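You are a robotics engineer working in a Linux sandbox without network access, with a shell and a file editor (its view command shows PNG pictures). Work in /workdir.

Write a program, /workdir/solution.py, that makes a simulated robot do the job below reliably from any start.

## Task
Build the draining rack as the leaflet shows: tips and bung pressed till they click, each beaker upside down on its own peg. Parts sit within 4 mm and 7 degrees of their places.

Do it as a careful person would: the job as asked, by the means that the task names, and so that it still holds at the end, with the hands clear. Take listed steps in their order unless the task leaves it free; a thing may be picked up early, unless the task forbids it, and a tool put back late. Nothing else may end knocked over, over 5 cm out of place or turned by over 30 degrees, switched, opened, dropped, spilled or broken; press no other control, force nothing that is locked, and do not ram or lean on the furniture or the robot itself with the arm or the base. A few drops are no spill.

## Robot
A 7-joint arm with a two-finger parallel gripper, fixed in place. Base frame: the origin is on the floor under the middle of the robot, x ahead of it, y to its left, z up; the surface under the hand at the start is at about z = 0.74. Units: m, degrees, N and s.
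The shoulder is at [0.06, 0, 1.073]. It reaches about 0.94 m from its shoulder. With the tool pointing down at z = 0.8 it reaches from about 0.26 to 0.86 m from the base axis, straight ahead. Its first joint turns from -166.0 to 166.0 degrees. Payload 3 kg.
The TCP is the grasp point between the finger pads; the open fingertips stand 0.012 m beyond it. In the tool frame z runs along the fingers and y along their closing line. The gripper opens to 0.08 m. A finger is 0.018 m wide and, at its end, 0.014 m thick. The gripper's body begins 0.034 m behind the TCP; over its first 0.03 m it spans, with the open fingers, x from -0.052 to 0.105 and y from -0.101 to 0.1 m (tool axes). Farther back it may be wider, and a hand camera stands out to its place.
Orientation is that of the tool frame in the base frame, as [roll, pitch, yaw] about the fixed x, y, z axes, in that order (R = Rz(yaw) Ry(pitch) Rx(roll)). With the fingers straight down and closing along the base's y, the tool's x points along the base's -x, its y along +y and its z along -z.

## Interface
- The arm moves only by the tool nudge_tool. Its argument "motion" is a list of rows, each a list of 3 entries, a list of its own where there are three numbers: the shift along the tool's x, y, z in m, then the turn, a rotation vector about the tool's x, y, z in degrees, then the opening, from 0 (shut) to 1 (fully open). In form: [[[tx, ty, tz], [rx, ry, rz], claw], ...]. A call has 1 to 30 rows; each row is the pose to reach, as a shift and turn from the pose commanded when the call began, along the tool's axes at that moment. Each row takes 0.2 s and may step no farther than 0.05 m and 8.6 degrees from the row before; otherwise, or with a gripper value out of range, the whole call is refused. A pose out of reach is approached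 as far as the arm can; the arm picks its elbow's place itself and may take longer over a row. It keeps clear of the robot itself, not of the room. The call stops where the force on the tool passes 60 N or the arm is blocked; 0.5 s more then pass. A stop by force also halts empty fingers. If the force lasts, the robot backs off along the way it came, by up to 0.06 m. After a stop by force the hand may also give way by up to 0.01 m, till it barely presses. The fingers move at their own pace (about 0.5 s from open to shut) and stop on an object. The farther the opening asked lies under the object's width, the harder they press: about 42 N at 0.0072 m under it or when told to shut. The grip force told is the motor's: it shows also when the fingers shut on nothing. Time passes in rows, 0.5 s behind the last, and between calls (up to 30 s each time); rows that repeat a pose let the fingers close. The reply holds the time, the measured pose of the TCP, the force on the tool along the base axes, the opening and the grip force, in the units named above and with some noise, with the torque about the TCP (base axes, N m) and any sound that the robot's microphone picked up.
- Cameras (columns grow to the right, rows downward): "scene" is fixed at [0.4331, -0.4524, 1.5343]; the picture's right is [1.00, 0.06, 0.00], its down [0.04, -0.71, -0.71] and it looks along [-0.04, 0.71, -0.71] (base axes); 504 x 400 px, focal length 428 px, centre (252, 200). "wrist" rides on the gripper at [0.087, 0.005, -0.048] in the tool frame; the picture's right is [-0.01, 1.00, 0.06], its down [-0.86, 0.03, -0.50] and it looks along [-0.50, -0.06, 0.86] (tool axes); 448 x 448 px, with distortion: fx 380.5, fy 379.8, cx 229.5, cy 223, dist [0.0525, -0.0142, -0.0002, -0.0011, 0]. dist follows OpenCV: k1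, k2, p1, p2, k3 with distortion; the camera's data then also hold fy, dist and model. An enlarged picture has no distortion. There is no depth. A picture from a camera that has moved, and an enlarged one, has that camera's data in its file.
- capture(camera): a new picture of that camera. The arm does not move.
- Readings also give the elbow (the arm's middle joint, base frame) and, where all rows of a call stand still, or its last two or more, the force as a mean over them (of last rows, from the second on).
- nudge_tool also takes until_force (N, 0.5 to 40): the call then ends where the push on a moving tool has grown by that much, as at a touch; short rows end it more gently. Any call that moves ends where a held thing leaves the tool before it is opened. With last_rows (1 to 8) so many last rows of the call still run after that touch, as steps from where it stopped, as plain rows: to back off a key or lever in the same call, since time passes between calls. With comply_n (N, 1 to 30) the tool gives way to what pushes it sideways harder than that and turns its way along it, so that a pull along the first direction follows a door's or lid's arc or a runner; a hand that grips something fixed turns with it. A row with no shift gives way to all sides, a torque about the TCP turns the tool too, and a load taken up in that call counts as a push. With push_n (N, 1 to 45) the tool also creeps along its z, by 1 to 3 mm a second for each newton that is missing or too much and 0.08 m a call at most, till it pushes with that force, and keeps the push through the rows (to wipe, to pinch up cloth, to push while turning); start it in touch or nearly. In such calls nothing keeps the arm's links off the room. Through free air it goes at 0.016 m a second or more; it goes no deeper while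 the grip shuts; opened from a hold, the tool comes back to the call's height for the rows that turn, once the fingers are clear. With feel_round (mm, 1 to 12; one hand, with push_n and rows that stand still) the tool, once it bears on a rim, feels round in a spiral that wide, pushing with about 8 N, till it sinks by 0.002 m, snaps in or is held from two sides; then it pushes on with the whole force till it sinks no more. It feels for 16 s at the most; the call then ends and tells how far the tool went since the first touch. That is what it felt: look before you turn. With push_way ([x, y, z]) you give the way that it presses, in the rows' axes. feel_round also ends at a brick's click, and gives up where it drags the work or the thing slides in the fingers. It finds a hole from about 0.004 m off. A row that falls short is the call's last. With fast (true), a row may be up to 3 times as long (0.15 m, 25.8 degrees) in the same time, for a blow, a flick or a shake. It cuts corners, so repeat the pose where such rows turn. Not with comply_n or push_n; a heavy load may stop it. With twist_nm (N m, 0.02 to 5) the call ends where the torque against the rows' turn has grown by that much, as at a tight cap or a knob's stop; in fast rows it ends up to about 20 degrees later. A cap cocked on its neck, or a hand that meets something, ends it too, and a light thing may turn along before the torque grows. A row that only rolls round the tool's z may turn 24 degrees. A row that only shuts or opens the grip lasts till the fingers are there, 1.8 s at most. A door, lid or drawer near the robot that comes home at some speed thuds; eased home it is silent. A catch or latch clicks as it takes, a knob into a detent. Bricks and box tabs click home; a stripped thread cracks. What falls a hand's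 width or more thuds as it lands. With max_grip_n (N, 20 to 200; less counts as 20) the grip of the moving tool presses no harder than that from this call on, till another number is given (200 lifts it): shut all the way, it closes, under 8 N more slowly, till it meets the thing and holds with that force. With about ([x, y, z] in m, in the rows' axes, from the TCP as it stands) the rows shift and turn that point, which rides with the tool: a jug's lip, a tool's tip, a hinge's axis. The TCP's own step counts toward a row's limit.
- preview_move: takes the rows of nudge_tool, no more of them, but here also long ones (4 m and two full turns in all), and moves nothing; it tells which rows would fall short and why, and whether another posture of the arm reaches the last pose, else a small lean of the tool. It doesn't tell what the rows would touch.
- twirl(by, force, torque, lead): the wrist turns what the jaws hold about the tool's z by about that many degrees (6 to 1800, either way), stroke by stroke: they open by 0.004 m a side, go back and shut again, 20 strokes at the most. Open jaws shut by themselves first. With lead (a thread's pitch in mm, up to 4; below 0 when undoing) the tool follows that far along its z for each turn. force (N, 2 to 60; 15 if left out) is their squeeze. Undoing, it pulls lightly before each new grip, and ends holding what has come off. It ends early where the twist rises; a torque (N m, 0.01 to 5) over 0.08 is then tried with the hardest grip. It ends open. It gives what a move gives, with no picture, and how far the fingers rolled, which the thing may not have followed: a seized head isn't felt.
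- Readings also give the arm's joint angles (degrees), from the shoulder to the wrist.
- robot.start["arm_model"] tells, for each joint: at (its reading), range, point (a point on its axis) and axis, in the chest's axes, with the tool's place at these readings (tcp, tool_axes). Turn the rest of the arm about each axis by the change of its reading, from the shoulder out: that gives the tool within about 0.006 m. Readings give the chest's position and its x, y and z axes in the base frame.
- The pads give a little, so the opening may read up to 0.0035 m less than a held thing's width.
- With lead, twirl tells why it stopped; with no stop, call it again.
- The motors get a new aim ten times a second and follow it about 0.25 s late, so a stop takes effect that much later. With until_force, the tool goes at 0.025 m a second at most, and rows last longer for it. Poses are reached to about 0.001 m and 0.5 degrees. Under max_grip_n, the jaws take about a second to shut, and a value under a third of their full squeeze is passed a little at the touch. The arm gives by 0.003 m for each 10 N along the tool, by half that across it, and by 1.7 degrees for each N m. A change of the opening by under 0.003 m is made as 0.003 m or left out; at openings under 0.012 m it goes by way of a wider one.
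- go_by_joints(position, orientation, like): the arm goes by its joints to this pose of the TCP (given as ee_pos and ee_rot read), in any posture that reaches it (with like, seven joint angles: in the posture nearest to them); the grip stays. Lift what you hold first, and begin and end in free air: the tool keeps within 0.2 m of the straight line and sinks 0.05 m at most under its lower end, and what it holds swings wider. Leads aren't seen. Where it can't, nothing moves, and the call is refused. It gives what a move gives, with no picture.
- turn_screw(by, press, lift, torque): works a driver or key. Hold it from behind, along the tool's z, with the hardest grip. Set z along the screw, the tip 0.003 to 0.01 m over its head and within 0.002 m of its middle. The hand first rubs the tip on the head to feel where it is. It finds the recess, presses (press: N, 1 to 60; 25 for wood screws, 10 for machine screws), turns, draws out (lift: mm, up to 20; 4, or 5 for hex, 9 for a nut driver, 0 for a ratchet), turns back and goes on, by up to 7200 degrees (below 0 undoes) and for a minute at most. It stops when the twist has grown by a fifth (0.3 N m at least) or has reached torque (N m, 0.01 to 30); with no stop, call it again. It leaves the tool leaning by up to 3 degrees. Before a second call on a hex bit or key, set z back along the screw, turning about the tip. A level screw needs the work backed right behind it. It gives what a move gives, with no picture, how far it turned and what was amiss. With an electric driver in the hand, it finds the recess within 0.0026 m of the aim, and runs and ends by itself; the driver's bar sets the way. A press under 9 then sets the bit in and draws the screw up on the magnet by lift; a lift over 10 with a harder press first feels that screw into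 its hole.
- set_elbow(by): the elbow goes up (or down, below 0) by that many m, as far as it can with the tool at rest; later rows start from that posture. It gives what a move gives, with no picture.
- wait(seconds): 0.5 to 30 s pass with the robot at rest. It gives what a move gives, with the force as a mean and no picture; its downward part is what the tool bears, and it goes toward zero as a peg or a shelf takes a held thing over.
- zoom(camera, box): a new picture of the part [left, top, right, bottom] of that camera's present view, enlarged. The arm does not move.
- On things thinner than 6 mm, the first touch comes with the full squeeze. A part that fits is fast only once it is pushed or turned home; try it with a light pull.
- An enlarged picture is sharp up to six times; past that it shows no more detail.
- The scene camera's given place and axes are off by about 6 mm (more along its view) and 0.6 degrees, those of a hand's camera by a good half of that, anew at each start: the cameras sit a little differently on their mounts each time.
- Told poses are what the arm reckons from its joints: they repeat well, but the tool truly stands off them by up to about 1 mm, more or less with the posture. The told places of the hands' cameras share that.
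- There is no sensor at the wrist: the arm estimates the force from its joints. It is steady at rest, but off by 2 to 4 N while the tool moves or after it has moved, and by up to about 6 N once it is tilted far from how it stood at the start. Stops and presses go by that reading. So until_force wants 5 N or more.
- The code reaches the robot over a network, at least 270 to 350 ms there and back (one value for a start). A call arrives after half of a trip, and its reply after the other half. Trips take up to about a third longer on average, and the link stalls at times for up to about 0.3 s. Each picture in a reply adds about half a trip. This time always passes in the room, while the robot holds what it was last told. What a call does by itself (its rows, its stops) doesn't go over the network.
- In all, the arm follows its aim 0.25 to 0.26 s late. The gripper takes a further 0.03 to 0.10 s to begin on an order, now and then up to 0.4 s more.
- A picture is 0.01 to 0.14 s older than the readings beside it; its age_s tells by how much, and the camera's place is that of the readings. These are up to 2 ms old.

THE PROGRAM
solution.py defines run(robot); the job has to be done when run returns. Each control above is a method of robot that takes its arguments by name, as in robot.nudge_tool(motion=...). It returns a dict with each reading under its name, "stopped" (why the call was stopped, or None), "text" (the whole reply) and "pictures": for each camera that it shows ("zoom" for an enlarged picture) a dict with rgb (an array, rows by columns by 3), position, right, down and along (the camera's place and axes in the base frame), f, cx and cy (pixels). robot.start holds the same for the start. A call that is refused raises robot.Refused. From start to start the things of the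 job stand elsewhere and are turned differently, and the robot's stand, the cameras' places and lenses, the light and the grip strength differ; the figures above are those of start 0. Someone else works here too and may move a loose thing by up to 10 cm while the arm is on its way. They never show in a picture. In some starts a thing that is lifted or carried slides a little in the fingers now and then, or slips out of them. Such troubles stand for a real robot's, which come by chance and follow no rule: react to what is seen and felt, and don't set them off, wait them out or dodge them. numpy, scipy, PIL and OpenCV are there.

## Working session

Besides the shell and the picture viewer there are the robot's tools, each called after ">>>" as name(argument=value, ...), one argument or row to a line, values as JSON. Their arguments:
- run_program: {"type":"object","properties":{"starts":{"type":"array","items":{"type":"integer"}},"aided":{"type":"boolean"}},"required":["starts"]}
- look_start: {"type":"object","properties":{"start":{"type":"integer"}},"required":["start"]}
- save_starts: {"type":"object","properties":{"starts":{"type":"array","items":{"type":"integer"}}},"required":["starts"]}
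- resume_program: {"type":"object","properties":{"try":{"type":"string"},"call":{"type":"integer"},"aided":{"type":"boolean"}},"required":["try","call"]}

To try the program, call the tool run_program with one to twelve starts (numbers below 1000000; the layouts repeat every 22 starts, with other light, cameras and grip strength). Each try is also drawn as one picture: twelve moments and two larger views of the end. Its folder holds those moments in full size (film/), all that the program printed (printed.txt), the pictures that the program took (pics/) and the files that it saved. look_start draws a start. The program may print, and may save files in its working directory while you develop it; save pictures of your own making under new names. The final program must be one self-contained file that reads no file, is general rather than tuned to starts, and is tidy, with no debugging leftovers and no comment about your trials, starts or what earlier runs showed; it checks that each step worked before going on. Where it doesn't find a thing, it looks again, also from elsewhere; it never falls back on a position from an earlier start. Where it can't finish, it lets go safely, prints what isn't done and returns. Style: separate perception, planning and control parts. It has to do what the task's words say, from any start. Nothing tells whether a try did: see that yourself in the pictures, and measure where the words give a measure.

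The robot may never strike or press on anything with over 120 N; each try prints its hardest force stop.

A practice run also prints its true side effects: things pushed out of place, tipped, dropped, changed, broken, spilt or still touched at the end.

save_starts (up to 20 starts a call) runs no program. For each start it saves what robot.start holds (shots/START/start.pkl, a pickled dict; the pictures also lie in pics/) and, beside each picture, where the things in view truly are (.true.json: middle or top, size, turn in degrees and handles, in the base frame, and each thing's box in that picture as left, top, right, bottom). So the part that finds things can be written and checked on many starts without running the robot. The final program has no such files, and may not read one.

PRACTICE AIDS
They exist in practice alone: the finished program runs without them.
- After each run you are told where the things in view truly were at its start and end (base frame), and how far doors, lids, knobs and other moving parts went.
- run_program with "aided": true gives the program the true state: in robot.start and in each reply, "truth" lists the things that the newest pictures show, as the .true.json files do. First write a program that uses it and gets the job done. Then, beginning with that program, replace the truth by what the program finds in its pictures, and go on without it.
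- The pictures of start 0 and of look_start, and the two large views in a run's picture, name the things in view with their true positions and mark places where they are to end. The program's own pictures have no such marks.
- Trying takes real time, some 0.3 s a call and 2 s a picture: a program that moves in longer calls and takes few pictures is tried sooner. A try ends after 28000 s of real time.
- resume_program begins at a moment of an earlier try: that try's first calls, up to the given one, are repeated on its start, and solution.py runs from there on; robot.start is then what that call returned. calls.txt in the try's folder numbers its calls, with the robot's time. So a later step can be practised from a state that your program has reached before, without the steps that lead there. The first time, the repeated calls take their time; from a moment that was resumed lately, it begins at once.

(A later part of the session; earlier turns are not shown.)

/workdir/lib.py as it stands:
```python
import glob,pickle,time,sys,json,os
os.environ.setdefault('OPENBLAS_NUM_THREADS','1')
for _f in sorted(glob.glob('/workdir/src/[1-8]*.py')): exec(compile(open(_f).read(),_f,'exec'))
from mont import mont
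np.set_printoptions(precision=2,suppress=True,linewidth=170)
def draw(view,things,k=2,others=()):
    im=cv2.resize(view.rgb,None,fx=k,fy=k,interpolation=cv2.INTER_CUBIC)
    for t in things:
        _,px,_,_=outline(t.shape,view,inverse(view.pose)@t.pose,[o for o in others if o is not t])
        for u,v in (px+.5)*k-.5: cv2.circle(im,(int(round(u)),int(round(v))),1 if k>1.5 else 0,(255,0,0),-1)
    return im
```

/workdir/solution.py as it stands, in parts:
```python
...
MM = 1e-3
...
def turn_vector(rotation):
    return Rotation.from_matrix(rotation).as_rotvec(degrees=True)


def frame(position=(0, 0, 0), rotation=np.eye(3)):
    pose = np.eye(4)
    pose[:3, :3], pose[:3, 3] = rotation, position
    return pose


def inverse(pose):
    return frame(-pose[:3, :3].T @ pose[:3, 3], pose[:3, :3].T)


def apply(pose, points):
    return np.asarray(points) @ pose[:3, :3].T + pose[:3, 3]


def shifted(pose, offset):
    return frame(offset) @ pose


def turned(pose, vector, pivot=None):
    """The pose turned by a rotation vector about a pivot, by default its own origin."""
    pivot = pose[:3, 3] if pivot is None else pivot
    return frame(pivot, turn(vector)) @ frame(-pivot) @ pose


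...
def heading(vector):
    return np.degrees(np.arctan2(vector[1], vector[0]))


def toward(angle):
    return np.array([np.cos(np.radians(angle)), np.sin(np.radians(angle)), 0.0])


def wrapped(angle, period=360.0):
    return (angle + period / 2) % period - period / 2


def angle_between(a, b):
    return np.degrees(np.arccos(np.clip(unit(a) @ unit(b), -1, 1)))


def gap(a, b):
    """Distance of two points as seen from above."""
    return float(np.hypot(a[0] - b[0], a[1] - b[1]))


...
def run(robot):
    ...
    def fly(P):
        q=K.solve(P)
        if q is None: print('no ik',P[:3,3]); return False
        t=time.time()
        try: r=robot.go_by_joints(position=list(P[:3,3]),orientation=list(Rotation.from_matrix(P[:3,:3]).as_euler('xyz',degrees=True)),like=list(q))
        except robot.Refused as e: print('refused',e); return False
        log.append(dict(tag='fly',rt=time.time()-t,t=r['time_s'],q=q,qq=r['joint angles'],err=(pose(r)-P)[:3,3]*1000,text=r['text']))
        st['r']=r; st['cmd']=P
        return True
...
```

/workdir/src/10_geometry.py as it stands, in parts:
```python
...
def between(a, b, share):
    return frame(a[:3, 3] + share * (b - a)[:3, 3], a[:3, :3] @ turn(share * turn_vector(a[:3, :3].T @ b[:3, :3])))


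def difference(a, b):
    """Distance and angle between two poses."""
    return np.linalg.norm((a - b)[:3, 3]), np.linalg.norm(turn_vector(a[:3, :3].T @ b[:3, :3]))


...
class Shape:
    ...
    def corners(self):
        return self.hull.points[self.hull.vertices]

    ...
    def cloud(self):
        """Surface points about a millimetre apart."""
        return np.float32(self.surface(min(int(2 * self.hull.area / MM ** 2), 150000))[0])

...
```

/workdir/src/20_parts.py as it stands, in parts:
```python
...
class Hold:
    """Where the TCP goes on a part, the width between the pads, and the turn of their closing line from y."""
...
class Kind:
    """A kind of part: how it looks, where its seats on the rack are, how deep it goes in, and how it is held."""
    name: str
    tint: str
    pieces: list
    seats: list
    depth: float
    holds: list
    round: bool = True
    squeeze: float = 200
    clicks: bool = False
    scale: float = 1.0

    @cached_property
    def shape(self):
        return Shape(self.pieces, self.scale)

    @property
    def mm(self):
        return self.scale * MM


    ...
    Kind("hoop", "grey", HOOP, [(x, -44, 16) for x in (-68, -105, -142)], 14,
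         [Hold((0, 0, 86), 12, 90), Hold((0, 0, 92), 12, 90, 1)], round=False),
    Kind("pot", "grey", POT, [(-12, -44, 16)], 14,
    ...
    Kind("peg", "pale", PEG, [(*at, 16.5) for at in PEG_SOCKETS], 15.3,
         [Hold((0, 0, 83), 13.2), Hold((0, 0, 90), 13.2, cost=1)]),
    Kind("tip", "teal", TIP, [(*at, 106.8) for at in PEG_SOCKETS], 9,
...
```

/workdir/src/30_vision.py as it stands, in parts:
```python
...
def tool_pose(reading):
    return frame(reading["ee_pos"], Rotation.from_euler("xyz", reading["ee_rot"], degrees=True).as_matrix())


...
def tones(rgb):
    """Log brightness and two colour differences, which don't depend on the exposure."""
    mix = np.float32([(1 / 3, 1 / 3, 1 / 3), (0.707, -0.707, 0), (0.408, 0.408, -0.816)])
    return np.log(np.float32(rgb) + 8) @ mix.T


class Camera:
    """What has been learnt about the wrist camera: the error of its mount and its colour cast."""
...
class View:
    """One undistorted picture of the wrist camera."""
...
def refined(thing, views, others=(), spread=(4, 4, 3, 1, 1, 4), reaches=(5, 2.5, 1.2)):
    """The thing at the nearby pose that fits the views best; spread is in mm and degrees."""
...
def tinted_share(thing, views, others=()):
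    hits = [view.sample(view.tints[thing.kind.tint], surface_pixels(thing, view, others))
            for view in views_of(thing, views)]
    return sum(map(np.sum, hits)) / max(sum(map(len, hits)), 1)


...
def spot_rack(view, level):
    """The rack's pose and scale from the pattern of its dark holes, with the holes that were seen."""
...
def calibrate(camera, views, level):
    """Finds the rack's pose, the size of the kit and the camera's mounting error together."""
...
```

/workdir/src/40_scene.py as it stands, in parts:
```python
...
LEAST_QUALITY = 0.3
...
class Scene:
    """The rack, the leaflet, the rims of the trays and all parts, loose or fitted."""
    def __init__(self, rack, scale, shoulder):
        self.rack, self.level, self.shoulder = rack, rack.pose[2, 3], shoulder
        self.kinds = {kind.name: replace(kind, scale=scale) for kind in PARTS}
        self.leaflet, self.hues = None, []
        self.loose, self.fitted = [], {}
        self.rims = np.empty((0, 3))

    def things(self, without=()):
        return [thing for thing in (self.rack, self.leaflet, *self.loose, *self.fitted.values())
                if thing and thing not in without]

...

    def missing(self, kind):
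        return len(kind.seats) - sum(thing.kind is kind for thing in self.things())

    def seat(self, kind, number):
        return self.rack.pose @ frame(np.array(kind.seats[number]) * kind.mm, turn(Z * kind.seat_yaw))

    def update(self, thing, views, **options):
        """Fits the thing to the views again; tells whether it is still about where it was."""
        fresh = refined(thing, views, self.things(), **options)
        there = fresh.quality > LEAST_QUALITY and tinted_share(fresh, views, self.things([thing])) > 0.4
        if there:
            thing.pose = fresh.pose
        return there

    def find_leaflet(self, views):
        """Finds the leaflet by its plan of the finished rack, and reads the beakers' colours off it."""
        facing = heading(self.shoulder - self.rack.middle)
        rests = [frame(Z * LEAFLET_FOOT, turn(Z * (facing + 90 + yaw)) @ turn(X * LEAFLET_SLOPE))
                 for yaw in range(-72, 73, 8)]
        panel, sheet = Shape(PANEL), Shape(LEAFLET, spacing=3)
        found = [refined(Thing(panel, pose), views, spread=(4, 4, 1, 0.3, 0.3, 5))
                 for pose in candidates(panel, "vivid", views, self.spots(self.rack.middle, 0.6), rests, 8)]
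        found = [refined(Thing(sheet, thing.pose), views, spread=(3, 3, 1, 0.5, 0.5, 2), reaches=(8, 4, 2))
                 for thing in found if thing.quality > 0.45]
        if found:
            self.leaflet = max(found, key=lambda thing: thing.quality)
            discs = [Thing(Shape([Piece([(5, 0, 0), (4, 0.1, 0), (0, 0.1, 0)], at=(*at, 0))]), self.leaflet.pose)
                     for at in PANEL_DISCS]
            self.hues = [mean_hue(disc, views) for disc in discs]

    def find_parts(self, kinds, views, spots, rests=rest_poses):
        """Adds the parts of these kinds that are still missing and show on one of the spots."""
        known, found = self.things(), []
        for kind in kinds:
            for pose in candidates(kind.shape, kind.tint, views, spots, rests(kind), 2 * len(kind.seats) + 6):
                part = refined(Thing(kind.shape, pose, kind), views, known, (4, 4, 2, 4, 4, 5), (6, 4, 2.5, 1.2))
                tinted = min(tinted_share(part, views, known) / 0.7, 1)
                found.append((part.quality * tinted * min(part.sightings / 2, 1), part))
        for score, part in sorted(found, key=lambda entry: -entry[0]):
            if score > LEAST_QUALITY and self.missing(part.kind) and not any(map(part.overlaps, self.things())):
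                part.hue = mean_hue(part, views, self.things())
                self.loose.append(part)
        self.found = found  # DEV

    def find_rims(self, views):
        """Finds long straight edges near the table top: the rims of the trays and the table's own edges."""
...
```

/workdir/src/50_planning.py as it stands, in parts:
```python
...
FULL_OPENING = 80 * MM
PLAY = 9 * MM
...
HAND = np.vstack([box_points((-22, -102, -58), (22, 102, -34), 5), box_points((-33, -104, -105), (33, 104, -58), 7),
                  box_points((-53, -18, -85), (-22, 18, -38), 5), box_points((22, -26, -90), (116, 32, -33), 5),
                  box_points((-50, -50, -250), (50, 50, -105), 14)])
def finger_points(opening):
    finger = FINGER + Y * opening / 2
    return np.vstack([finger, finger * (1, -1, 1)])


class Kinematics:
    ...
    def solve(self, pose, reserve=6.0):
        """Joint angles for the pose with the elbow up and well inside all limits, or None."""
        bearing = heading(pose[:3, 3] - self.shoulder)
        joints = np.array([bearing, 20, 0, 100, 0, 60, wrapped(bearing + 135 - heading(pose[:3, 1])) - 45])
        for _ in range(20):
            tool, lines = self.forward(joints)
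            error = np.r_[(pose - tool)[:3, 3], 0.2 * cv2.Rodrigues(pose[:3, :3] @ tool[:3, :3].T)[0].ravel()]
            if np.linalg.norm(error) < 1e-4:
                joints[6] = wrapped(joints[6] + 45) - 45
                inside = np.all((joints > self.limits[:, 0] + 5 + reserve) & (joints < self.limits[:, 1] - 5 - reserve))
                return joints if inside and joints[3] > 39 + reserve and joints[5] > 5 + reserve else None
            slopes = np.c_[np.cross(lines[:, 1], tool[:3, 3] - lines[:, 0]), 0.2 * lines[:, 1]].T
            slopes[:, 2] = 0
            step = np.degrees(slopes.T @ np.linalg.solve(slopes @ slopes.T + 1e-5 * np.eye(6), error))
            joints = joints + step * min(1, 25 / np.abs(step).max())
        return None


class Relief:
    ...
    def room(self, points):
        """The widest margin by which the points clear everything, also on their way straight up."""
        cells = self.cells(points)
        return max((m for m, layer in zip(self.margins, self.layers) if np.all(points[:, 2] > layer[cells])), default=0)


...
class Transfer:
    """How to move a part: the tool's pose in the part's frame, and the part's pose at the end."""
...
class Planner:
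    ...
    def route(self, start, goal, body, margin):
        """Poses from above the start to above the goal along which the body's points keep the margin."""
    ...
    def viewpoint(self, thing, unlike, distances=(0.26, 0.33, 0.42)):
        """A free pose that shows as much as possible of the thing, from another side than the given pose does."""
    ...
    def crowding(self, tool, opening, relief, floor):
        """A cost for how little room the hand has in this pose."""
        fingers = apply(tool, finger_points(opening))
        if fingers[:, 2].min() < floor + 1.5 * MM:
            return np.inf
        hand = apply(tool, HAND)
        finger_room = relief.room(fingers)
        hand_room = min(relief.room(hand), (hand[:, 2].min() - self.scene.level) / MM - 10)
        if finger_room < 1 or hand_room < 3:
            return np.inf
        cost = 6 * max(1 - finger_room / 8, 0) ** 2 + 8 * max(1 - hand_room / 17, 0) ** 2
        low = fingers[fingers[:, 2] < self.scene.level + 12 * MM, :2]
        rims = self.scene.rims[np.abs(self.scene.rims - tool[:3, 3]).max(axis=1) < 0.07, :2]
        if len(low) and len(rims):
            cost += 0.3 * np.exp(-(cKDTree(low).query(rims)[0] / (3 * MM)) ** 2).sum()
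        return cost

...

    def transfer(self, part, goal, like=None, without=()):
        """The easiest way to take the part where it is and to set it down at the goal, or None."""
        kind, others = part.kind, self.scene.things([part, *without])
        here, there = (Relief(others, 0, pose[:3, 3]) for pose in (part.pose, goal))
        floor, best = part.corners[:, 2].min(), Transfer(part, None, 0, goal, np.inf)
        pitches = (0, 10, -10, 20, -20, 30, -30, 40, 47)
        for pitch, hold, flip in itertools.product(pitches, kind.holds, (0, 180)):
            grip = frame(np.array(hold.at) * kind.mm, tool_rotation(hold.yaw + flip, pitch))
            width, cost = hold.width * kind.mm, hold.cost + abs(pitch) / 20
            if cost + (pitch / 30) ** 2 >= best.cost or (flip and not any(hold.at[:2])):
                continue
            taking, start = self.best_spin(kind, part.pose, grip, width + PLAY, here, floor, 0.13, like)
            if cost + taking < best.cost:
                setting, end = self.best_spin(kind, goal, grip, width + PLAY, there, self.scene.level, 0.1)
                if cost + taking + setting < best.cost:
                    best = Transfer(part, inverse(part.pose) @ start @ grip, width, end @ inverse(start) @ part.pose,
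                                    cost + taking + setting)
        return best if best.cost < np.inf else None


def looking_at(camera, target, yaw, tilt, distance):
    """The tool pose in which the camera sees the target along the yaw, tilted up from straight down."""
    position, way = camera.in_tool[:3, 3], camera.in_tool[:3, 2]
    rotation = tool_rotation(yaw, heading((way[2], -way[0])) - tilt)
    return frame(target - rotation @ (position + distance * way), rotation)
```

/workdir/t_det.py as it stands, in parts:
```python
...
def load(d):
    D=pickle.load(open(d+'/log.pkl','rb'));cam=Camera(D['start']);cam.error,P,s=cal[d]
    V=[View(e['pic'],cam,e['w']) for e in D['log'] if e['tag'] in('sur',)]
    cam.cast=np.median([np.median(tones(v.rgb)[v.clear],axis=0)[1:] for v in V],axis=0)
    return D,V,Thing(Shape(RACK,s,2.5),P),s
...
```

View /workdir/pics/a.png

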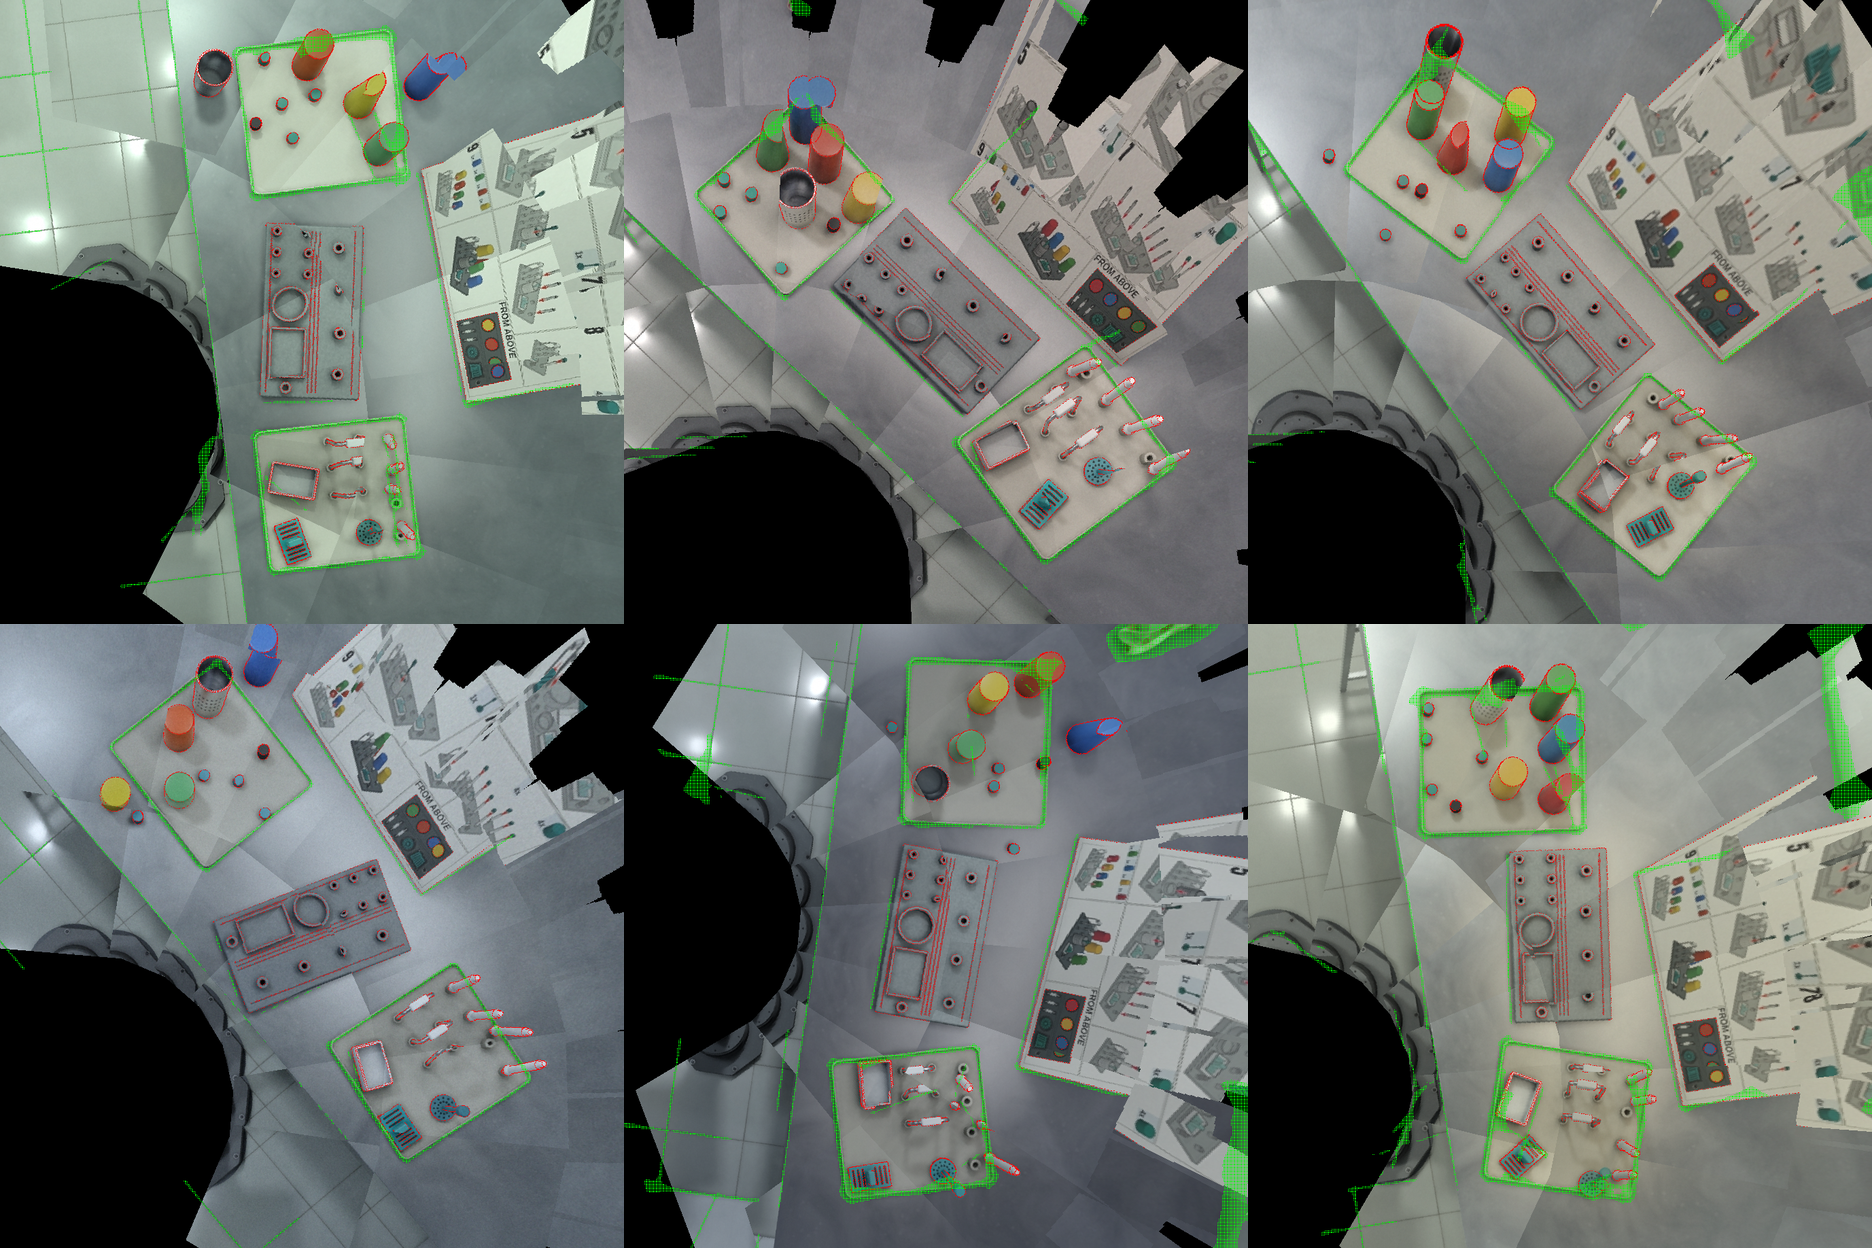

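```bash
cd /workdir && sed -i 's/frame(np.array(kind.seats\[number\]) \* kind.mm, turn(Z \* kind.seat_yaw))/frame(np.array(kind.seats[number]) * kind.mm)/' src/40_scene.py
sed -i 's/cost += 0.3 \* np.exp(-(cKDTree(low).query(rims)\[0\] \/ (3 \* MM)) \*\* 2).sum()/cost += np.sqrt(np.exp(-(cKDTree(low).query(rims)[0] \/ (3 * MM)) ** 2).sum())/' src/50_planning.py
python3 t_plan.py runs/006* runs/007_start1* > /tmp/o1 & python3 t_plan.py runs/007_start[2-9] >/tmp/o2; wait; cat /tmp/o1 /tmp/o2 | sed 's/hoop.*pot/pot/; s/insert.*tip/tip/'
```

```text
006_start0 29s dish 5.8w56p10 bung 2.5 grate 2.4w12p20 pot 0.1 tip 1.1 1.2 4.8 6.8p10 beaker 0.0 0.0 0.0 3.9p30+
006_start13 16s dish 4.6w3 bung 1.1 grate 1.0w12 pot 0.1 tip 0.9 1.1 1.4 12.5p30 beaker 0.0 0.0 0.1 0.8p10
007_start1 21s dish 3.5w54 bung 7.4p20 grate 2.6w11p20 pot 8.6p30 tip 0.9 0.9 1.1 4.2p20 beaker 0.0 0.1 0.8p10 0.9p10
007_start10 15s dish 1.1w58 bung NONE grate 3.5w26 pot 0.1 tip 1.1 2.7p10 3.1 3.3 beaker 0.0 0.1 0.8p10 1.2
007_start11 15s dish 3.2w52 bung 4.2p10 grate 0.3w11 pot 0.4 tip 1.0 1.0 2.7 13.3p30 beaker 0.0 0.0 0.0 0.1
007_start12 14s dish 3.3w55 bung 2.4 grate 2.5w11p20 pot 0.1 tip 0.9 0.9 1.0 2.5 beaker 0.0 0.0 0.5 0.8p10
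007_start14 21s dish 1.8w58 bung 6.2p10 grate 0.1w12 pot 0.1 tip 0.9 1.0 1.1 3.1 beaker 0.0 0.0 0.0 NONE
007_start2 34s dish 3.3w56 bung 2.9 grate 0.2w12 pot 0.1 tip 6.4 8.0p30 NONE NONE beaker 0.0 0.0 0.4 7.0p40
007_start3 15s dish 9.8w2 bung 3.2 grate 0.4w11 pot 0.2 tip 1.1 1.4 2.6 6.7p10 beaker 0.0 0.0 0.0 0.8p10
007_start5 27s dish 2.9w56 bung NONE grate 0.2w12 pot 0.2 tip 0.9 2.9p10 3.3p10 12.4p10 beaker 0.0 0.0 0.4 4.9p30
007_start6 15s dish 6.8w2 bung 3.3p10 grate 0.1w11 pot 0.2 tip 2.0 4.0 12.9p40 NONE beaker 0.0 0.0 0.0 1.1p10
007_start7 22s dish 5.7w53p10 bung 3.2p10 grate 0.9w11p10 pot 0.0 tip 0.9 3.1 8.3p30 NONE beaker 0.0 0.0 0.1 2.1p20
007_start8 21s dish 7.1w2p10 bung 2.5 grate 3.5w24 pot 0.0 tip 3.7 5.3p10 7.0 9.8p30 beaker 0.0 0.1 0.5 0.8p10
007_start9 14s dish 2.0w58 bung 6.1 grate 2.1w12p10 pot 0.2 tip 1.0 1.1 4.9p10 4.9p10 beaker 0.0 0.0 0.1 0.8p10
```

```bash
cd /workdir && sed -i 's/joints\[3\] > 39 + reserve/joints[3] > 30 + reserve/' src/50_planning.py && python3 - <<'E'
s=open('src/50_planning.py').read()
s=s.replace('''

def looking_at(''','''
    def blocker(self, part, goal, cost):
        """The loose part whose removal helps most to get at this one, if it helps much."""
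        near = sorted((other for other in self.scene.loose if other is not part and other.kind.stands
                       and gap(other.middle, part.middle) < 0.14), key=lambda other: gap(other.middle, part.middle))
        for count in (1, 2, 3):
            plans = [(plan.cost, group[0]) for group in itertools.combinations(near[:5], count)
                     if (plan := self.transfer(part, goal, without=group, limit=min(cost - 4, 4 + 2 * count)))]
            if plans or cost < np.inf:
                return min(plans, key=lambda plan: plan[0])[1] if plans else None
        return None

    def parking(self, part):
        """A transfer of the part to a flat spot where it is in nobody's way."""
        scene = self.scene
        spots = scene.spots(part.middle, 0.5)[::5]
        spots = spots[scene.bare(spots, part.shape.high[0] + 12 * MM)]
        cost = np.linalg.norm(spots - part.middle, axis=1)
        for other in scene.loose:
            if other is not part:
                wanted = 0.15 if other.shape.high[2] < part.shape.high[2] - 0.025 else 0.11
                cost += 20 * np.maximum(wanted - np.linalg.norm((spots - other.middle)[:, :2], axis=1), 0)
        cost += 10 * np.maximum(np.linalg.norm((spots - scene.shoulder)[:, :2], axis=1) - 0.76, 0)
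        plans = []
        while len(plans) < 6 and np.isfinite(cost).any():
            k = cost.argmin()
            plan = self.transfer(part, frame(spots[k] + Z * 2 * MM))
            plans.append((cost[k] + plan.cost / 5 if plan else np.inf, plan))
            cost[np.linalg.norm(spots - spots[k], axis=1) < 0.03] = np.inf
        return min(plans, key=lambda entry: entry[0], default=(0, None))[1]


def looking_at(''')
s=s.replace("like=None, without=()):","like=None, without=(), limit=np.inf):").replace("Transfer(part, None, 0, goal, np.inf)","Transfer(part, None, 0, goal, limit)").replace("return best if best.cost < np.inf else None","return best if best.cost < limit else None")
open('src/50_planning.py','w').write(s)
s=open('src/20_parts.py').read()
s=s.replace("    round: bool = True\n","    round: bool = True\n    stands: bool = True\n")
s=s.replace("Hold((0, 0, 92), 12, 90, 1)], round=False)","Hold((0, 0, 92), 12, 90, 1)], round=False, stands=False)").replace("Hold((0, 0, 90), 13.2, cost=1)])","Hold((0, 0, 90), 13.2, cost=1)], stands=False)")
open('src/20_parts.py','w').write(s)
s=open('src/40_scene.py').read()
s=s.replace('''    def missing(''','''    def bare(self, spots, radius):
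        """Which spots are surely on the table, with neither a rim nor a thing within the radius."""
        known = np.vstack([self.surveyed, apply(self.leaflet.pose, self.leaflet.shape.skin)[:, :2]])
        taken = np.vstack([self.rims, *(apply(thing.pose, thing.shape.cloud[::20]) for thing in self.things())])
        return (Delaunay(known).find_simplex(spots[:, :2]) >= 0) & (cKDTree(taken[:, :2]).query(spots[:, :2])[0] > radius)

    def missing(''')
s=s.replace("        self.rims = np.empty((0, 3))\n","        self.rims, self.surveyed = np.empty((0, 3)), rack.corners[:, :2]\n")
s=s.replace("                self.loose.append(part)\n","                self.loose.append(part)\n                self.surveyed = np.vstack([self.surveyed, part.corners[:, :2]])\n")
a=s.index("    def update(");b=s.index("    def find_leaflet")
s=s[:a]+'''    def confirms(self, thing, views, replaced=None):
        """Whether a fitted thing met enough edges, and has the colour that it should have."""
        others = self.things([thing, replaced])
        return thing.quality > LEAST_QUALITY and (not thing.kind or tinted_share(thing, views, others) > 0.4)

    def update(self, part, views):
        """Fits a part to the views again, also starting from leaning poses; tells whether it is still there."""
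        leans = [0 * X] + [7 * toward(angle) for angle in range(0, 360, 60) if part.shape.high[2] > 0.05]
        fits = [refined(replace(part, pose=turned(part.pose, lean)), views, self.things([part]), (3, 3, 2, 3, 3, 4))
                for lean in leans]
        fresh = max(fits, key=lambda thing: thing.quality + 0.02 * (thing is fits[0]))
        if fresh.sightings > 0.2 and self.confirms(fresh, views, part):
            part.pose, part.quality = fresh.pose, fresh.quality
            return True
        return False

    def drop_absent(self, views):
        """Forgets the loose parts whose places are in plain view and empty; returns them."""
        fits = [(part, refined(part, views, self.things(), (2, 2, 1, 1, 1, 2), (4, 1.5))) for part in self.loose]
        absent = [part for part, fresh in fits if fresh.sightings > 0.6 and not self.confirms(fresh, views, part)]
        self.loose = [part for part in self.loose if part not in absent]
        return absent

    def move_rack(self, pose):
        for part in self.fitted.values():
            part.pose = pose @ inverse(self.rack.pose) @ part.pose
        self.rack.pose = pose

'''+s[b:]
open('src/40_scene.py','w').write(s)
E
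cat > src/60_control.py <<'E'
# ======================================================================================
# Control
# ======================================================================================

ROW_TIME, MOST_ROWS = 0.2, 30


class Setback(Exception):
    """A step did not go as planned."""


class Arm:
    """Moves the tool to poses in the base frame, and keeps track of the pose last commanded."""

    def __init__(self, robot, camera):
        self.robot, self.camera, self.reading = robot, camera, robot.start
        self.kinematics = Kinematics(robot.start)
        self.aim, self.opening = self.pose, self.width

    @property
    def pose(self):
        return tool_pose(self.reading)

    @property
    def width(self):
        return self.reading["grip_width"]

    def look(self):
        return View(self.robot.capture(camera="wrist")["pictures"]["wrist"], self.camera, self.width)

    def send(self, poses, **options):
        """Runs one row for each pose; tells whether the tool got through them without a stop."""
        for first in range(0, len(poses), MOST_ROWS):
            chunk = poses[first:first + MOST_ROWS]
            steps = [inverse(self.aim) @ pose for pose in chunk]
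            claw = float(np.clip(self.opening / FULL_OPENING, 0, 1))
            rows = [[step[:3, 3].tolist(), turn_vector(step[:3, :3]).tolist(), claw] for step in steps]
            self.reading = self.robot.nudge_tool(motion=rows, **options)
            distance, angle = difference(self.pose, chunk[-1])
            on_course = not self.reading["stopped"] and distance < 1.5 * MM and angle < 0.7
            self.aim = chunk[-1] if on_course else self.pose
            if self.reading["stopped"]:
                return False
        return True

    def follow(self, path, speed=0.22, **options):
        """Goes along the poses, gently at both ends."""
        path = [self.aim, *path]
        spans = [max(distance / speed, angle / 40, 1e-9) for distance, angle in map(difference, path, path[1:])]
        total, ramp = sum(spans), min(0.4, sum(spans))
        times = np.linspace(0, total + ramp, int(np.ceil((total + ramp) / ROW_TIME)) + 1)[1:]
        done = sum(sign * np.maximum(times - begin, 0) ** 2 for sign, begin in ((1, 0), (-1, ramp), (-1, total)))
        places = np.interp(done / (2 * ramp), np.r_[0, np.cumsum(spans)], np.arange(len(path))) * (1 - 1e-9)
        return self.send([between(path[int(place)], path[int(place) + 1], place % 1) for place in places], **options)

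    def move(self, *path, **options):
        if not self.follow(path, **options):
            raise Setback(f"the arm was stopped: {self.reading['stopped']}")

    def swing(self, path):
        """Goes by the joints to the end of a path through free air, which also sets the elbow upright."""
        goal, joints = path[-1], self.kinematics.solve(path[-1], 0.0)
        angles = Rotation.from_matrix(goal[:3, :3]).as_euler("xyz", degrees=True)
        try:
            self.reading = self.robot.go_by_joints(position=goal[:3, 3].tolist(), orientation=angles.tolist(),
                                                   like=joints.tolist())
        except self.robot.Refused:
            self.move(*path)
        self.aim = self.pose if self.reading["stopped"] else goal
        if self.reading["stopped"]:
            raise Setback(f"the arm was stopped: {self.reading['stopped']}")

    def grip(self, opening, **options):
        self.opening = opening
        self.send([self.aim] * 2, **options)

    def push(self, force, seconds, **options):
        """Presses straight down with the force."""
        way = self.aim[:3, :3].T @ -Z
        self.send([self.aim] * round(seconds / ROW_TIME), push_n=force, push_way=way.tolist(), **options)
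E
cat > src/70_job.py <<'E'
# ======================================================================================
# The job
# ======================================================================================

ROUGH_LEVEL = 0.74


class Job:
    def __init__(self, robot):
        self.camera = Camera(robot.start)
        self.arm = Arm(robot, self.camera)
        self.kinematics = self.arm.kinematics
        self.scene = self.planner = None

    # Looking

    def sweep(self, bearings, radius, distance, tilt):
        """Yields views from high above, along an arc round the shoulder."""
        for bearing in bearings:
            target = (self.kinematics.shoulder + radius * toward(bearing)) * (1, 1, 0) + Z * ROUGH_LEVEL
            joints = self.kinematics.solve(looking_at(self.camera, target, bearing, tilt, distance))
            if joints is not None:
                self.arm.swing(self.kinematics.path(self.arm.reading["joint angles"], joints))
                yield self.arm.look()

    def overlook(self, bearing):
        return [*self.sweep(bearing + np.arange(-60, 61, 20), 0.48, 0.44, 10),
                *self.sweep(bearing + np.arange(48, -49, -16), 0.76, 0.48, 25)]

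    def survey(self):
        """Finds the rack, calibrates the camera on it, and finds the leaflet and all parts."""
        self.arm.opening = FULL_OPENING
        self.arm.move(shifted(self.arm.aim, Z * max(ROUGH_LEVEL + 0.38 - self.arm.aim[2, 3], 0)))
        search = itertools.chain(self.sweep((25, 50, 0, -25, 75), 0.54, 0.48, 12),
                                 self.sweep(range(100, -81, -20), 0.45, 0.45, 5),
                                 self.sweep(range(-75, 101, 15), 0.68, 0.48, 20))
        sighting = next(filter(None, (spot_rack(view, ROUGH_LEVEL) for view in search)), None)
        if not sighting:
            raise Setback("the rack's base is nowhere to be seen")
        bearing = heading(sighting[0][:3, 3] - self.kinematics.shoulder)
        views = self.overlook(bearing)
        self.camera.cast = np.median([np.median(tones(view.rgb[view.clear][::7]), axis=0)[1:] for view in views], axis=0)
        self.take_bearings(views, [])
        close = []
        for yaw, tilt, distance in (-85, 35, 0.3), (0, 42, 0.32), (0, 0, 0.28), (85, 35, 0.3), (170, 25, 0.3):
            pose = looking_at(self.camera, self.scene.rack.middle, bearing + yaw, tilt, distance)
            if self.planner.is_free(pose):
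                self.travel(pose)
                close.append(self.arm.look())
        self.take_bearings(views, close)
        scene = self.scene
        scene.find_parts(scene.kinds.values(), views + close, scene.spots(scene.rack.middle, 0.65))
        scene.find_rims(views)

    def take_bearings(self, views, close):
        found = calibrate(self.camera, views + close, ROUGH_LEVEL)
        if not found or found[0].quality < 0.45:
            raise Setback("the rack's base can't be made out")
        self.scene = Scene(*found, self.kinematics.shoulder)
        self.planner = Planner(self.kinematics, self.camera, self.scene)
        self.scene.find_leaflet(views)
        if not self.scene.leaflet:
            raise Setback("the leaflet is nowhere to be seen")

    def search_near(self, place, reach=0.16):
        """Looks round a place from three sides for whatever parts are missing."""
        scene, views = self.scene, []
        bearing = heading(place - scene.shoulder)
        target = np.r_[place[:2], scene.level + 0.03]
        for yaw in (-70, 0, 70):
            poses = (looking_at(self.camera, target, bearing + share * yaw, tilt, distance)
                     for share, tilt, distance in itertools.product((1, 0.6), (20, 30), (0.38, 0.45)))
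            pose = next(filter(self.planner.is_free, poses), None)
            if pose is not None:
                self.travel(pose)
                views.append(self.arm.look())
        scene.drop_absent(views)
        scene.find_parts(list(filter(scene.missing, scene.kinds.values())), views, scene.spots(place, reach))

    # Moving

    def travel(self, goal, load=None):
        """Goes to the goal over everything in the way; the load is a held part in the tool frame."""
        body = [HAND, finger_points(max(self.arm.opening, self.arm.width))] + ([load.corners] if load else [])
        by_joints = not load and abs(self.arm.reading["joint angles"][2]) > 10 and self.planner.is_free(goal)
        legs = self.planner.route(self.arm.aim, goal, np.vstack(body), 55 if by_joints else 20)
        if legs is None:
            raise Setback("there is no free way for the arm")
        if by_joints and legs:
            if difference(self.arm.aim, legs[0][0])[0] > MM:
                self.arm.move(legs[0][0])
            for leg in legs:
                self.arm.swing(leg)
            if difference(self.arm.aim, goal)[0] > MM:
                self.arm.move(goal)
        else:
            self.arm.move(*itertools.chain(*legs), goal)

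    # Handling

    def choose(self, kind, number):
        """The part for a seat and the plan to bring it there; the plan is None if the hand has no room."""
        parts = [part for part in self.scene.loose if part.kind is kind]
        if kind.name == "beaker":
            open_seats = [n for n in range(len(kind.seats)) if (kind.name, n) not in self.scene.fitted]
            errors = [[wrapped(part.hue - self.scene.hues[n]) ** 2 for part in parts] for n in open_seats]
            parts = [parts[linear_sum_assignment(errors)[1][open_seats.index(number)]]]
        best = None
        for part in sorted(parts, key=lambda part: gap(part.middle, self.scene.rack.middle)):
            limit = best.cost - 0.3 if best else np.inf
            best = self.planner.transfer(part, self.scene.seat(kind, number), limit=limit) or best
        return (best.part if best else parts[0]), best

    def check_still_there(self, part, views):
        there = self.scene.update(part, views)
        absent = self.scene.drop_absent(views[-1:])
        if not there and part in self.scene.loose:
            self.scene.loose.remove(part)
            absent.append(part)
        if absent:
            self.lost += absent
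            raise Setback(f"the {absent[0].kind.name} is no longer where it was")

    def take(self, plan):
        """Has a close look at the part, grips it and lifts it. Returns the plan as carried out."""
        arm, part = self.arm, plan.part

        def above():
            tool = part.pose @ plan.grip
            return shifted(tool, Z * (part.corners[:, 2].max() + 0.045 - tool[2, 3]))

        views = []
        side = self.planner.viewpoint(part, above())
        if side is not None:
            self.travel(side)
            views.append(arm.look())
        arm.opening = plan.width + PLAY
        self.travel(above())
        views.append(arm.look())
        self.check_still_there(part, views)
        plan = self.planner.transfer(part, plan.goal, like=arm.aim)
        if not plan:
            raise Setback(f"there is no room to grip the {part.kind.name}")
        arm.opening, tool = plan.width + PLAY, part.pose @ plan.grip
        if difference(arm.aim, above())[1] > 3 or difference(arm.aim, above())[0] > 5 * MM:
            self.travel(above())
        arm.move(above(), shifted(above(), -Z * 0.025), speed=0.08)
        arm.move(tool, speed=0.025, until_force=8)
        views.append(arm.look())
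        self.check_still_there(part, views)
        arm.grip(0, max_grip_n=part.kind.squeeze)
        held = inverse(arm.pose) @ part.pose
        held = turned(held, np.cross(held[:3, :3] @ plan.grip[:3, 1], Y) * 180 / np.pi, 0 * Z)
        held = shifted(held, -Y * (held @ plan.grip)[1, 3])
        self.scene.loose.remove(part)
        self.held = replace(part, pose=held)
        self.in_hand(arm.look())  # DEV
        arm.move(shifted(arm.aim, Z * 0.03), speed=0.06)
        self.in_hand(arm.look())
        return plan

    def in_hand(self, view):
        tool = view.pose @ inverse(self.camera.in_tool)
        fresh = refined(replace(self.held, pose=tool @ self.held.pose), [view], (), (2, 2, 2, 2, 2, 2), (3, 1.5, 0.8))
        note('hand', self.held.kind.name, 'w %.1f' % (self.arm.width * 1000), dpose(self.held.pose, inverse(tool) @ fresh.pose), 'q %.2f s %.2f' % (fresh.quality, fresh.sightings))  # DEV
        return fresh

    def put(self, plan, seated):
        arm, scene, kind = self.arm, self.scene, self.held.kind
        depth = kind.depth * kind.mm if seated else 4 * MM
        goal = inverse(scene.rack.pose) @ plan.goal

        def tool(height):
            return shifted(scene.rack.pose @ goal @ inverse(self.held.pose), Z * height)

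        self.travel(tool(depth + 0.015), self.held)
        view = arm.look()
        carried = self.in_hand(view)
        if seated:
            rack = refined(scene.rack, [view], [carried, *scene.things()], (1, 1, 0.1, 0.01, 0.01, 0.4), (3, 1.5, 1))
            note('rack', dpose(scene.rack.pose, rack.pose), 'q %.2f s %.2f' % (rack.quality, rack.sightings))  # DEV
            if rack.quality > 0.45:
                scene.move_rack(rack.pose)
        arm.move(tool(depth + 4 * MM), speed=0.06)
        arm.follow([tool(-5 * MM)], speed=0.025, until_force=7)
        note('touch', dpose(tool(0), arm.pose))  # DEV
        if seated and arm.pose[2, 3] - tool(0)[2, 3] > 2.5 * MM:
            arm.push(45 if kind.clicks else 12, 2, feel_round=4)
            note('pushed', dpose(tool(0), arm.pose))  # DEV
        self.in_hand(arm.look())  # DEV
        part = replace(self.held, pose=arm.pose @ self.held.pose)
        arm.grip(plan.width + PLAY)
        self.held = None
        arm.move(shifted(arm.aim, Z * (part.corners[:, 2].max() + 0.05 - arm.aim[2, 3])), speed=0.08)
        return part

    def inspect(self, part):
        views = [self.arm.look()]
        side = self.planner.viewpoint(part, self.arm.aim)
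        if side is not None:
            self.travel(side)
            views.append(self.arm.look())
        return self.scene.update(part, views)

    def fit_part(self, kind, number):
        scene = self.scene
        part, plan = self.choose(kind, number)
        while not plan or plan.cost > 7:
            blocker = self.planner.blocker(part, scene.seat(kind, number), plan.cost if plan else np.inf)
            aside = blocker and self.planner.parking(blocker)
            if not aside:
                break
            scene.loose.append(self.put(self.take(aside), False))
            self.inspect(scene.loose[-1])
            part, plan = self.choose(kind, number)
        if not plan:
            raise Setback(f"there is no room to grip the {kind.name}")
        part = scene.fitted[kind.name, number] = self.put(self.take(plan), True)
        ok = self.inspect(part)
        note('SEATED', kind.name, number, ok, 'q %.2f' % part.quality, (inverse(scene.seat(kind, number)) @ part.pose)[:3, 3] * 1000, 'tilt %.1f' % angle_between(part.pose[:3, 2], Z))  # DEV

    def run(self):
        self.lost, self.held = [], None
        self.survey()
        for kind in self.scene.kinds.values():
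            for number in range(len(kind.seats)):
                for _ in range(3):
                    try:
                        self.fit_part(kind, number)
                        break
                    except Setback as setback:
                        print(f"{kind.name} {number + 1}: {setback}")
                        self.arm.move(shifted(self.arm.aim, Z * 0.05))
                        while self.lost:
                            self.search_near(self.lost.pop().middle)


def run(robot):
    Job(robot).run()
E
cat > src/90_dev.py <<'E'
# ---- development only ----
import pickle, time, traceback
np.set_printoptions(precision=1, suppress=True, linewidth=200)
_LOG = open('dev.txt', 'w'); _CALLS = []; _T0 = time.time(); _print = print
def note(*a):
    _print('%3d' % len(_CALLS), *a, file=_LOG, flush=True)
def print(*a):
    note('PRINT', *a); _print(*a)
def dpose(a, b):
    return '%s %s' % ((b - a)[:3, 3] * 1000, turn_vector(b[:3, :3] @ a[:3, :3].T))
class _Spy:
    def __init__(s, r): s.r = r; s.start = r.start; s.Refused = r.Refused
    def __getattr__(s, name):
        def call(**k):
            try: rep = getattr(s.r, name)(**k)
            except s.Refused as e:
                note('REFUSED', name, e); raise
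            rec = {a: b for a, b in rep.items() if a != 'pictures'}
            _CALLS.append((name, k, rec))
            if 'ee_pos' in rep:
                std = ('time_s', 'ee_', 'force:', 'wrist_t', 'grip_w', 'finger_f', 'joint a', 'elbow', 'chest')
                extra = [l for l in rep['text'].split('\n') if not l.startswith(std)]
                note('  >', name[:5], len(k.get('motion', '')), {a: b for a, b in k.items() if a not in ('motion', 'position', 'orientation', 'like', 'push_way')} or '',
                     't%.0f' % rep['time_s'], np.array(rep['ee_pos']) * 1000, 'F', np.array(rep['force']), 'w%.1f' % (rep['grip_width'] * 1000), 'g%.0f' % rep['finger_force'], 'j3 %.0f' % rep['joint angles'][2], *extra)
            return rep
        return call
def _wrap(cls, name, fn):
    old = getattr(cls, name)
    def new(self, *a, **k):
        return fn(old, self, *a, **k)
    setattr(cls, name, new)
def _upd(old, self, part, views, *a, **k):
    p = part.pose; r = old(self, part, views, *a, **k)
    note('update', part.kind.name, r, len(views), dpose(p, part.pose), 'q %.2f z %.1f tilt %.1f' % (part.quality, (part.corners[:, 2].min() - self.level) * 1000, angle_between(part.pose[:3, 2], Z)))
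    return r
_wrap(Scene, 'update', _upd)
def _conf(old, self, thing, views, *a, **k):
    r = old(self, thing, views, *a, **k)
    if not r: note('unconfirmed', thing.kind and thing.kind.name, thing.middle * 1000, 'q %.2f s %.2f' % (thing.quality, thing.sightings))
    return r
_wrap(Scene, 'confirms', _conf)
def _fp(old, self, *a, **k):
    n = list(self.loose); r = old(self, *a, **k)
    for sc, p in self.found:
        if p in self.loose and p not in n: note('found', p.kind.name, p.middle * 1000, 'score %.2f tilt %.0f hue %.0f' % (sc, angle_between(p.pose[:3, 2], Z), p.hue))
    note('missing', [k.name for k in self.kinds.values() if self.missing(k)], 'level %.1f' % (self.level * 1000), 'scale %.3f' % self.kinds['peg'].scale, np.array(self.hues))
    return r
_wrap(Scene, 'find_parts', _fp)
def _state(job):
    sc = job.scene
    return dict(n=len(_CALLS), error=job.camera.error, cast=job.camera.cast, told=job.camera.told, scale=sc.kinds['peg'].scale, rack=sc.rack.pose, leaflet=sc.leaflet.pose, rims=sc.rims, hues=sc.hues,
                loose=[(p.kind.name, p.pose, p.hue) for p in sc.loose], fitted={k: (p.pose, p.hue) for k, p in sc.fitted.items()}, surveyed=sc.surveyed)
_STATES = []
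def _take(old, self, plan, *a, **k):
    _STATES.append(_state(self))
    note('TAKE', plan.part.kind.name, plan.part.middle * 1000, 'cost %.1f pitch %.0f w %.0f' % (plan.cost, angle_between(plan.grip[:3, 2], -Z), plan.width * 1000), 'real %.0f' % (time.time() - _T0))
    return old(self, plan, *a, **k)
_wrap(Job, 'take', _take)
_run = run
def run(robot):
    try: _run(_Spy(robot))
    except Exception:
        print(traceback.format_exc()[-900:])
    pickle.dump(dict(calls=_CALLS, states=_STATES, start={k: v for k, v in robot.start.items()}), open('dev.pkl', 'wb'))
    _print('real %.0f s, cpu %.0f s, %d calls' % (time.time() - _T0, time.process_time(), len(_CALLS)))
E
cat > build.py <<'E'
import glob,sys
dev='final' not in sys.argv
parts=[open(f).read().rstrip()+'\n' for f in sorted(glob.glob('/workdir/src/[1-%s]*.py'%('9' if dev else '8')))]
s='\n\n'.join(parts)
if not dev: s=''.join(l for l in s.splitlines(True) if not l.rstrip().endswith('# DEV'))
for a in sys.argv[1:]:
    if a.endswith('.py'): s+='\n'+open(a).read()
compile(s,'solution.py','exec');open('/workdir/solution.py','w').write(s);print(len(s.splitlines()),'lines')
E
python3 build.py; python3 t_plan.py runs/007_start14
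```

```text
1431 lines
007_start14 21s dish 1.8w58 bung 6.2p10 grate 0.1w12 hoop 1.1 2.1 2.1 pot 0.1 insert 0.9 peg 0.0 0.1 0.2 0.0 tip 0.9 1.0 1.1 3.1 beaker 0.0 0.0 0.0 9.0p47
```

>>> run_program(
  starts=[0,10],
  aided=true,
)

```text
start 0: the program ran to its end; ended at 2 s after 1 calls; force stops 0; side effects: none; picture: runs/008_start0/film.png
truly, at the start (base frame, m): rack base middle [0.451, 0.34, 0.756], turned -46.0 degrees; plate hoop middle [0.579, 0.137, 0.789], turned -70.0 degrees; plate hoop middle [0.596, 0.09, 0.789], turned -70.0 degrees; plate hoop middle [0.612, 0.044, 0.789], turned -70.0 degrees; cup peg middle [0.679, 0.146, 0.793], turned -126.0 degrees; blue beaker middle [0.376, 0.806, 0.774], turned -2.0 degrees; cup peg middle [0.665, 0.085, 0.793], turned -163.0 degrees; yellow beaker middle [0.231, 0.596, 0.778], turned -15.0 degrees; cup peg middle [0.685, 0.055, 0.793], turned -160.0 degrees; red beaker middle [0.36, 0.656, 0.778], turned -171.0 degrees; cup peg middle [0.709, -0.033, 0.793], turned 72.0 degrees; green beaker middle [0.245, 0.68, 0.778], turned 10.0 degrees; chopstick pot middle [0.319, 0.591, 0.783], turned 91.0 degrees; pot insert middle [0.636, -0.053, 0.795], turned -141.0 degrees; sponge dish middle [0.506, 0.022, 0.756], turned -89.0 degrees; dish grate middle [0.541, -0.069, 0.762], turned -16.0 degrees
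truly, at the end (base frame, m): rack base middle [0.451, 0.34, 0.756], turned -46.0 degrees; plate hoop middle [0.579, 0.137, 0.789], turned -70.0 degrees; plate hoop middle [0.596, 0.09, 0.789], turned -70.0 degrees; plate hoop middle [0.612, 0.044, 0.789], turned -70.0 degrees; cup peg middle [0.679, 0.146, 0.793], turned -126.0 degrees; blue beaker middle [0.376, 0.806, 0.774], turned -2.0 degrees; cup peg middle [0.665, 0.085, 0.793], turned -163.0 degrees; yellow beaker middle [0.231, 0.596, 0.778], turned -15.0 degrees; cup peg middle [0.685, 0.055, 0.793], turned -160.0 degrees; red beaker middle [0.36, 0.656, 0.778], turned -171.0 degrees; cup peg middle [0.709, -0.033, 0.793], turned 72.0 degrees; green beaker middle [0.245, 0.68, 0.778], turned 10.0 degrees; chopstick pot middle [0.319, 0.591, 0.783], turned 91.0 degrees; pot insert middle [0.636, -0.053, 0.795], turned -141.0 degrees; sponge dish middle [0.506, 0.022, 0.756], turned -89.0 degrees; dish grate middle [0.541, -0.069, 0.762], turned -16.0 degrees
Traceback (most recent call last):
  File "solution.py", line 1427, in run
    try: _run(_Spy(robot))
         ~~~~^^^^^^^^^^^^^
  File "solution.py", line 1364, in run
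    Job(robot).run()
    ~~~~~~~~~~~~~~^^
  File "solution.py", line 1349, in run
    self.survey()
    ~~~~~~~~~~~^^
  File "solution.py", line 1162, in survey
    sighting = next(filter(None, (spot_rack(view, ROUGH_LEVEL) for view in search)), None)
  File "solution.py", line 1162, in <genexpr>
    sighting = next(filter(None, (spot_rack(view, ROUGH_LEVEL) for view in search)), None)
                                                                           ^^^^^^
  File "solution.py", line 1148, in sweep
    self.arm.swing(self.kinematics.path(self.arm.reading["joint angles"], joints))
                   ^^^^^^^^^^^^^^^^^^^^
AttributeError: 'Kinematics' object has no attribute 'path'

real 1 s, cpu 0 s, 1 calls

start 10: the program ran to its end; ended at 1 s after 1 calls; force stops 0; side effects: none; picture: runs/008_start10/film.png
truly, at the start (base frame, m): rack base middle [0.369, 0.474, 0.765], turned -44.0 degrees; plate hoop middle [0.552, 0.323, 0.8], turned -54.0 degrees; plate hoop middle [0.583, 0.281, 0.8], turned -54.0 degrees; plate hoop middle [0.613, 0.24, 0.8], turned -54.0 degrees; cup peg middle [0.605, 0.368, 0.803], turned 43.0 degrees; red beaker middle [0.172, 0.73, 0.787], turned 113.0 degrees; cup peg middle [0.666, 0.316, 0.804], turned -54.0 degrees; blue beaker middle [0.139, 0.8, 0.787], turned 89.0 degrees; cup peg middle [0.703, 0.266, 0.804], turned -54.0 degrees; yellow beaker middle [0.232, 0.66, 0.787], turned 54.0 degrees; cup peg middle [0.748, 0.194, 0.803], turned 125.0 degrees; green beaker middle [0.081, 0.752, 0.787], turned 75.0 degrees; chopstick pot middle [0.126, 0.654, 0.794], turned 2.0 degrees; pot insert middle [0.654, 0.193, 0.805], turned 58.0 degrees; sponge dish middle [0.484, 0.239, 0.765], turned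 26.0 degrees; dish grate middle [0.559, 0.135, 0.771], turned 47.0 degrees
truly, at the end (base frame, m): rack base middle [0.369, 0.474, 0.765], turned -44.0 degrees; plate hoop middle [0.552, 0.323, 0.8], turned -54.0 degrees; plate hoop middle [0.583, 0.281, 0.8], turned -54.0 degrees; plate hoop middle [0.613, 0.24, 0.8], turned -54.0 degrees; cup peg middle [0.605, 0.368, 0.803], turned 43.0 degrees; red beaker middle [0.172, 0.73, 0.787], turned 113.0 degrees; cup peg middle [0.666, 0.316, 0.804], turned -54.0 degrees; blue beaker middle [0.139, 0.8, 0.787], turned 89.0 degrees; cup peg middle [0.703, 0.266, 0.804], turned -54.0 degrees; yellow beaker middle [0.232, 0.66, 0.787], turned 54.0 degrees; cup peg middle [0.748, 0.194, 0.803], turned 125.0 degrees; green beaker middle [0.081, 0.752, 0.787], turned 75.0 degrees; chopstick pot middle [0.126, 0.654, 0.794], turned 2.0 degrees; pot insert middle [0.654, 0.193, 0.805], turned 58.0 degrees; sponge dish middle [0.484, 0.239, 0.765], turned 26.0 degrees; dish grate middle [0.559, 0.135, 0.771], turned 47.0 degrees
Traceback (most recent call last):
  File "solution.py", line 1427, in run
    try: _run(_Spy(robot))
         ~~~~^^^^^^^^^^^^^
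  File "solution.py", line 1364, in run
    Job(robot).run()
    ~~~~~~~~~~~~~~^^
  File "solution.py", line 1349, in run
    self.survey()
    ~~~~~~~~~~~^^
  File "solution.py", line 1162, in survey
    sighting = next(filter(None, (spot_rack(view, ROUGH_LEVEL) for view in search)), None)
  File "solution.py", line 1162, in <genexpr>
    sighting = next(filter(None, (spot_rack(view, ROUGH_LEVEL) for view in search)), None)
                                                                           ^^^^^^
  File "solution.py", line 1148, in sweep
    self.arm.swing(self.kinematics.path(self.arm.reading["joint angles"], joints))
                   ^^^^^^^^^^^^^^^^^^^^
AttributeError: 'Kinematics' object has no attribute 'path'

real 1 s, cpu 0 s, 1 calls
```

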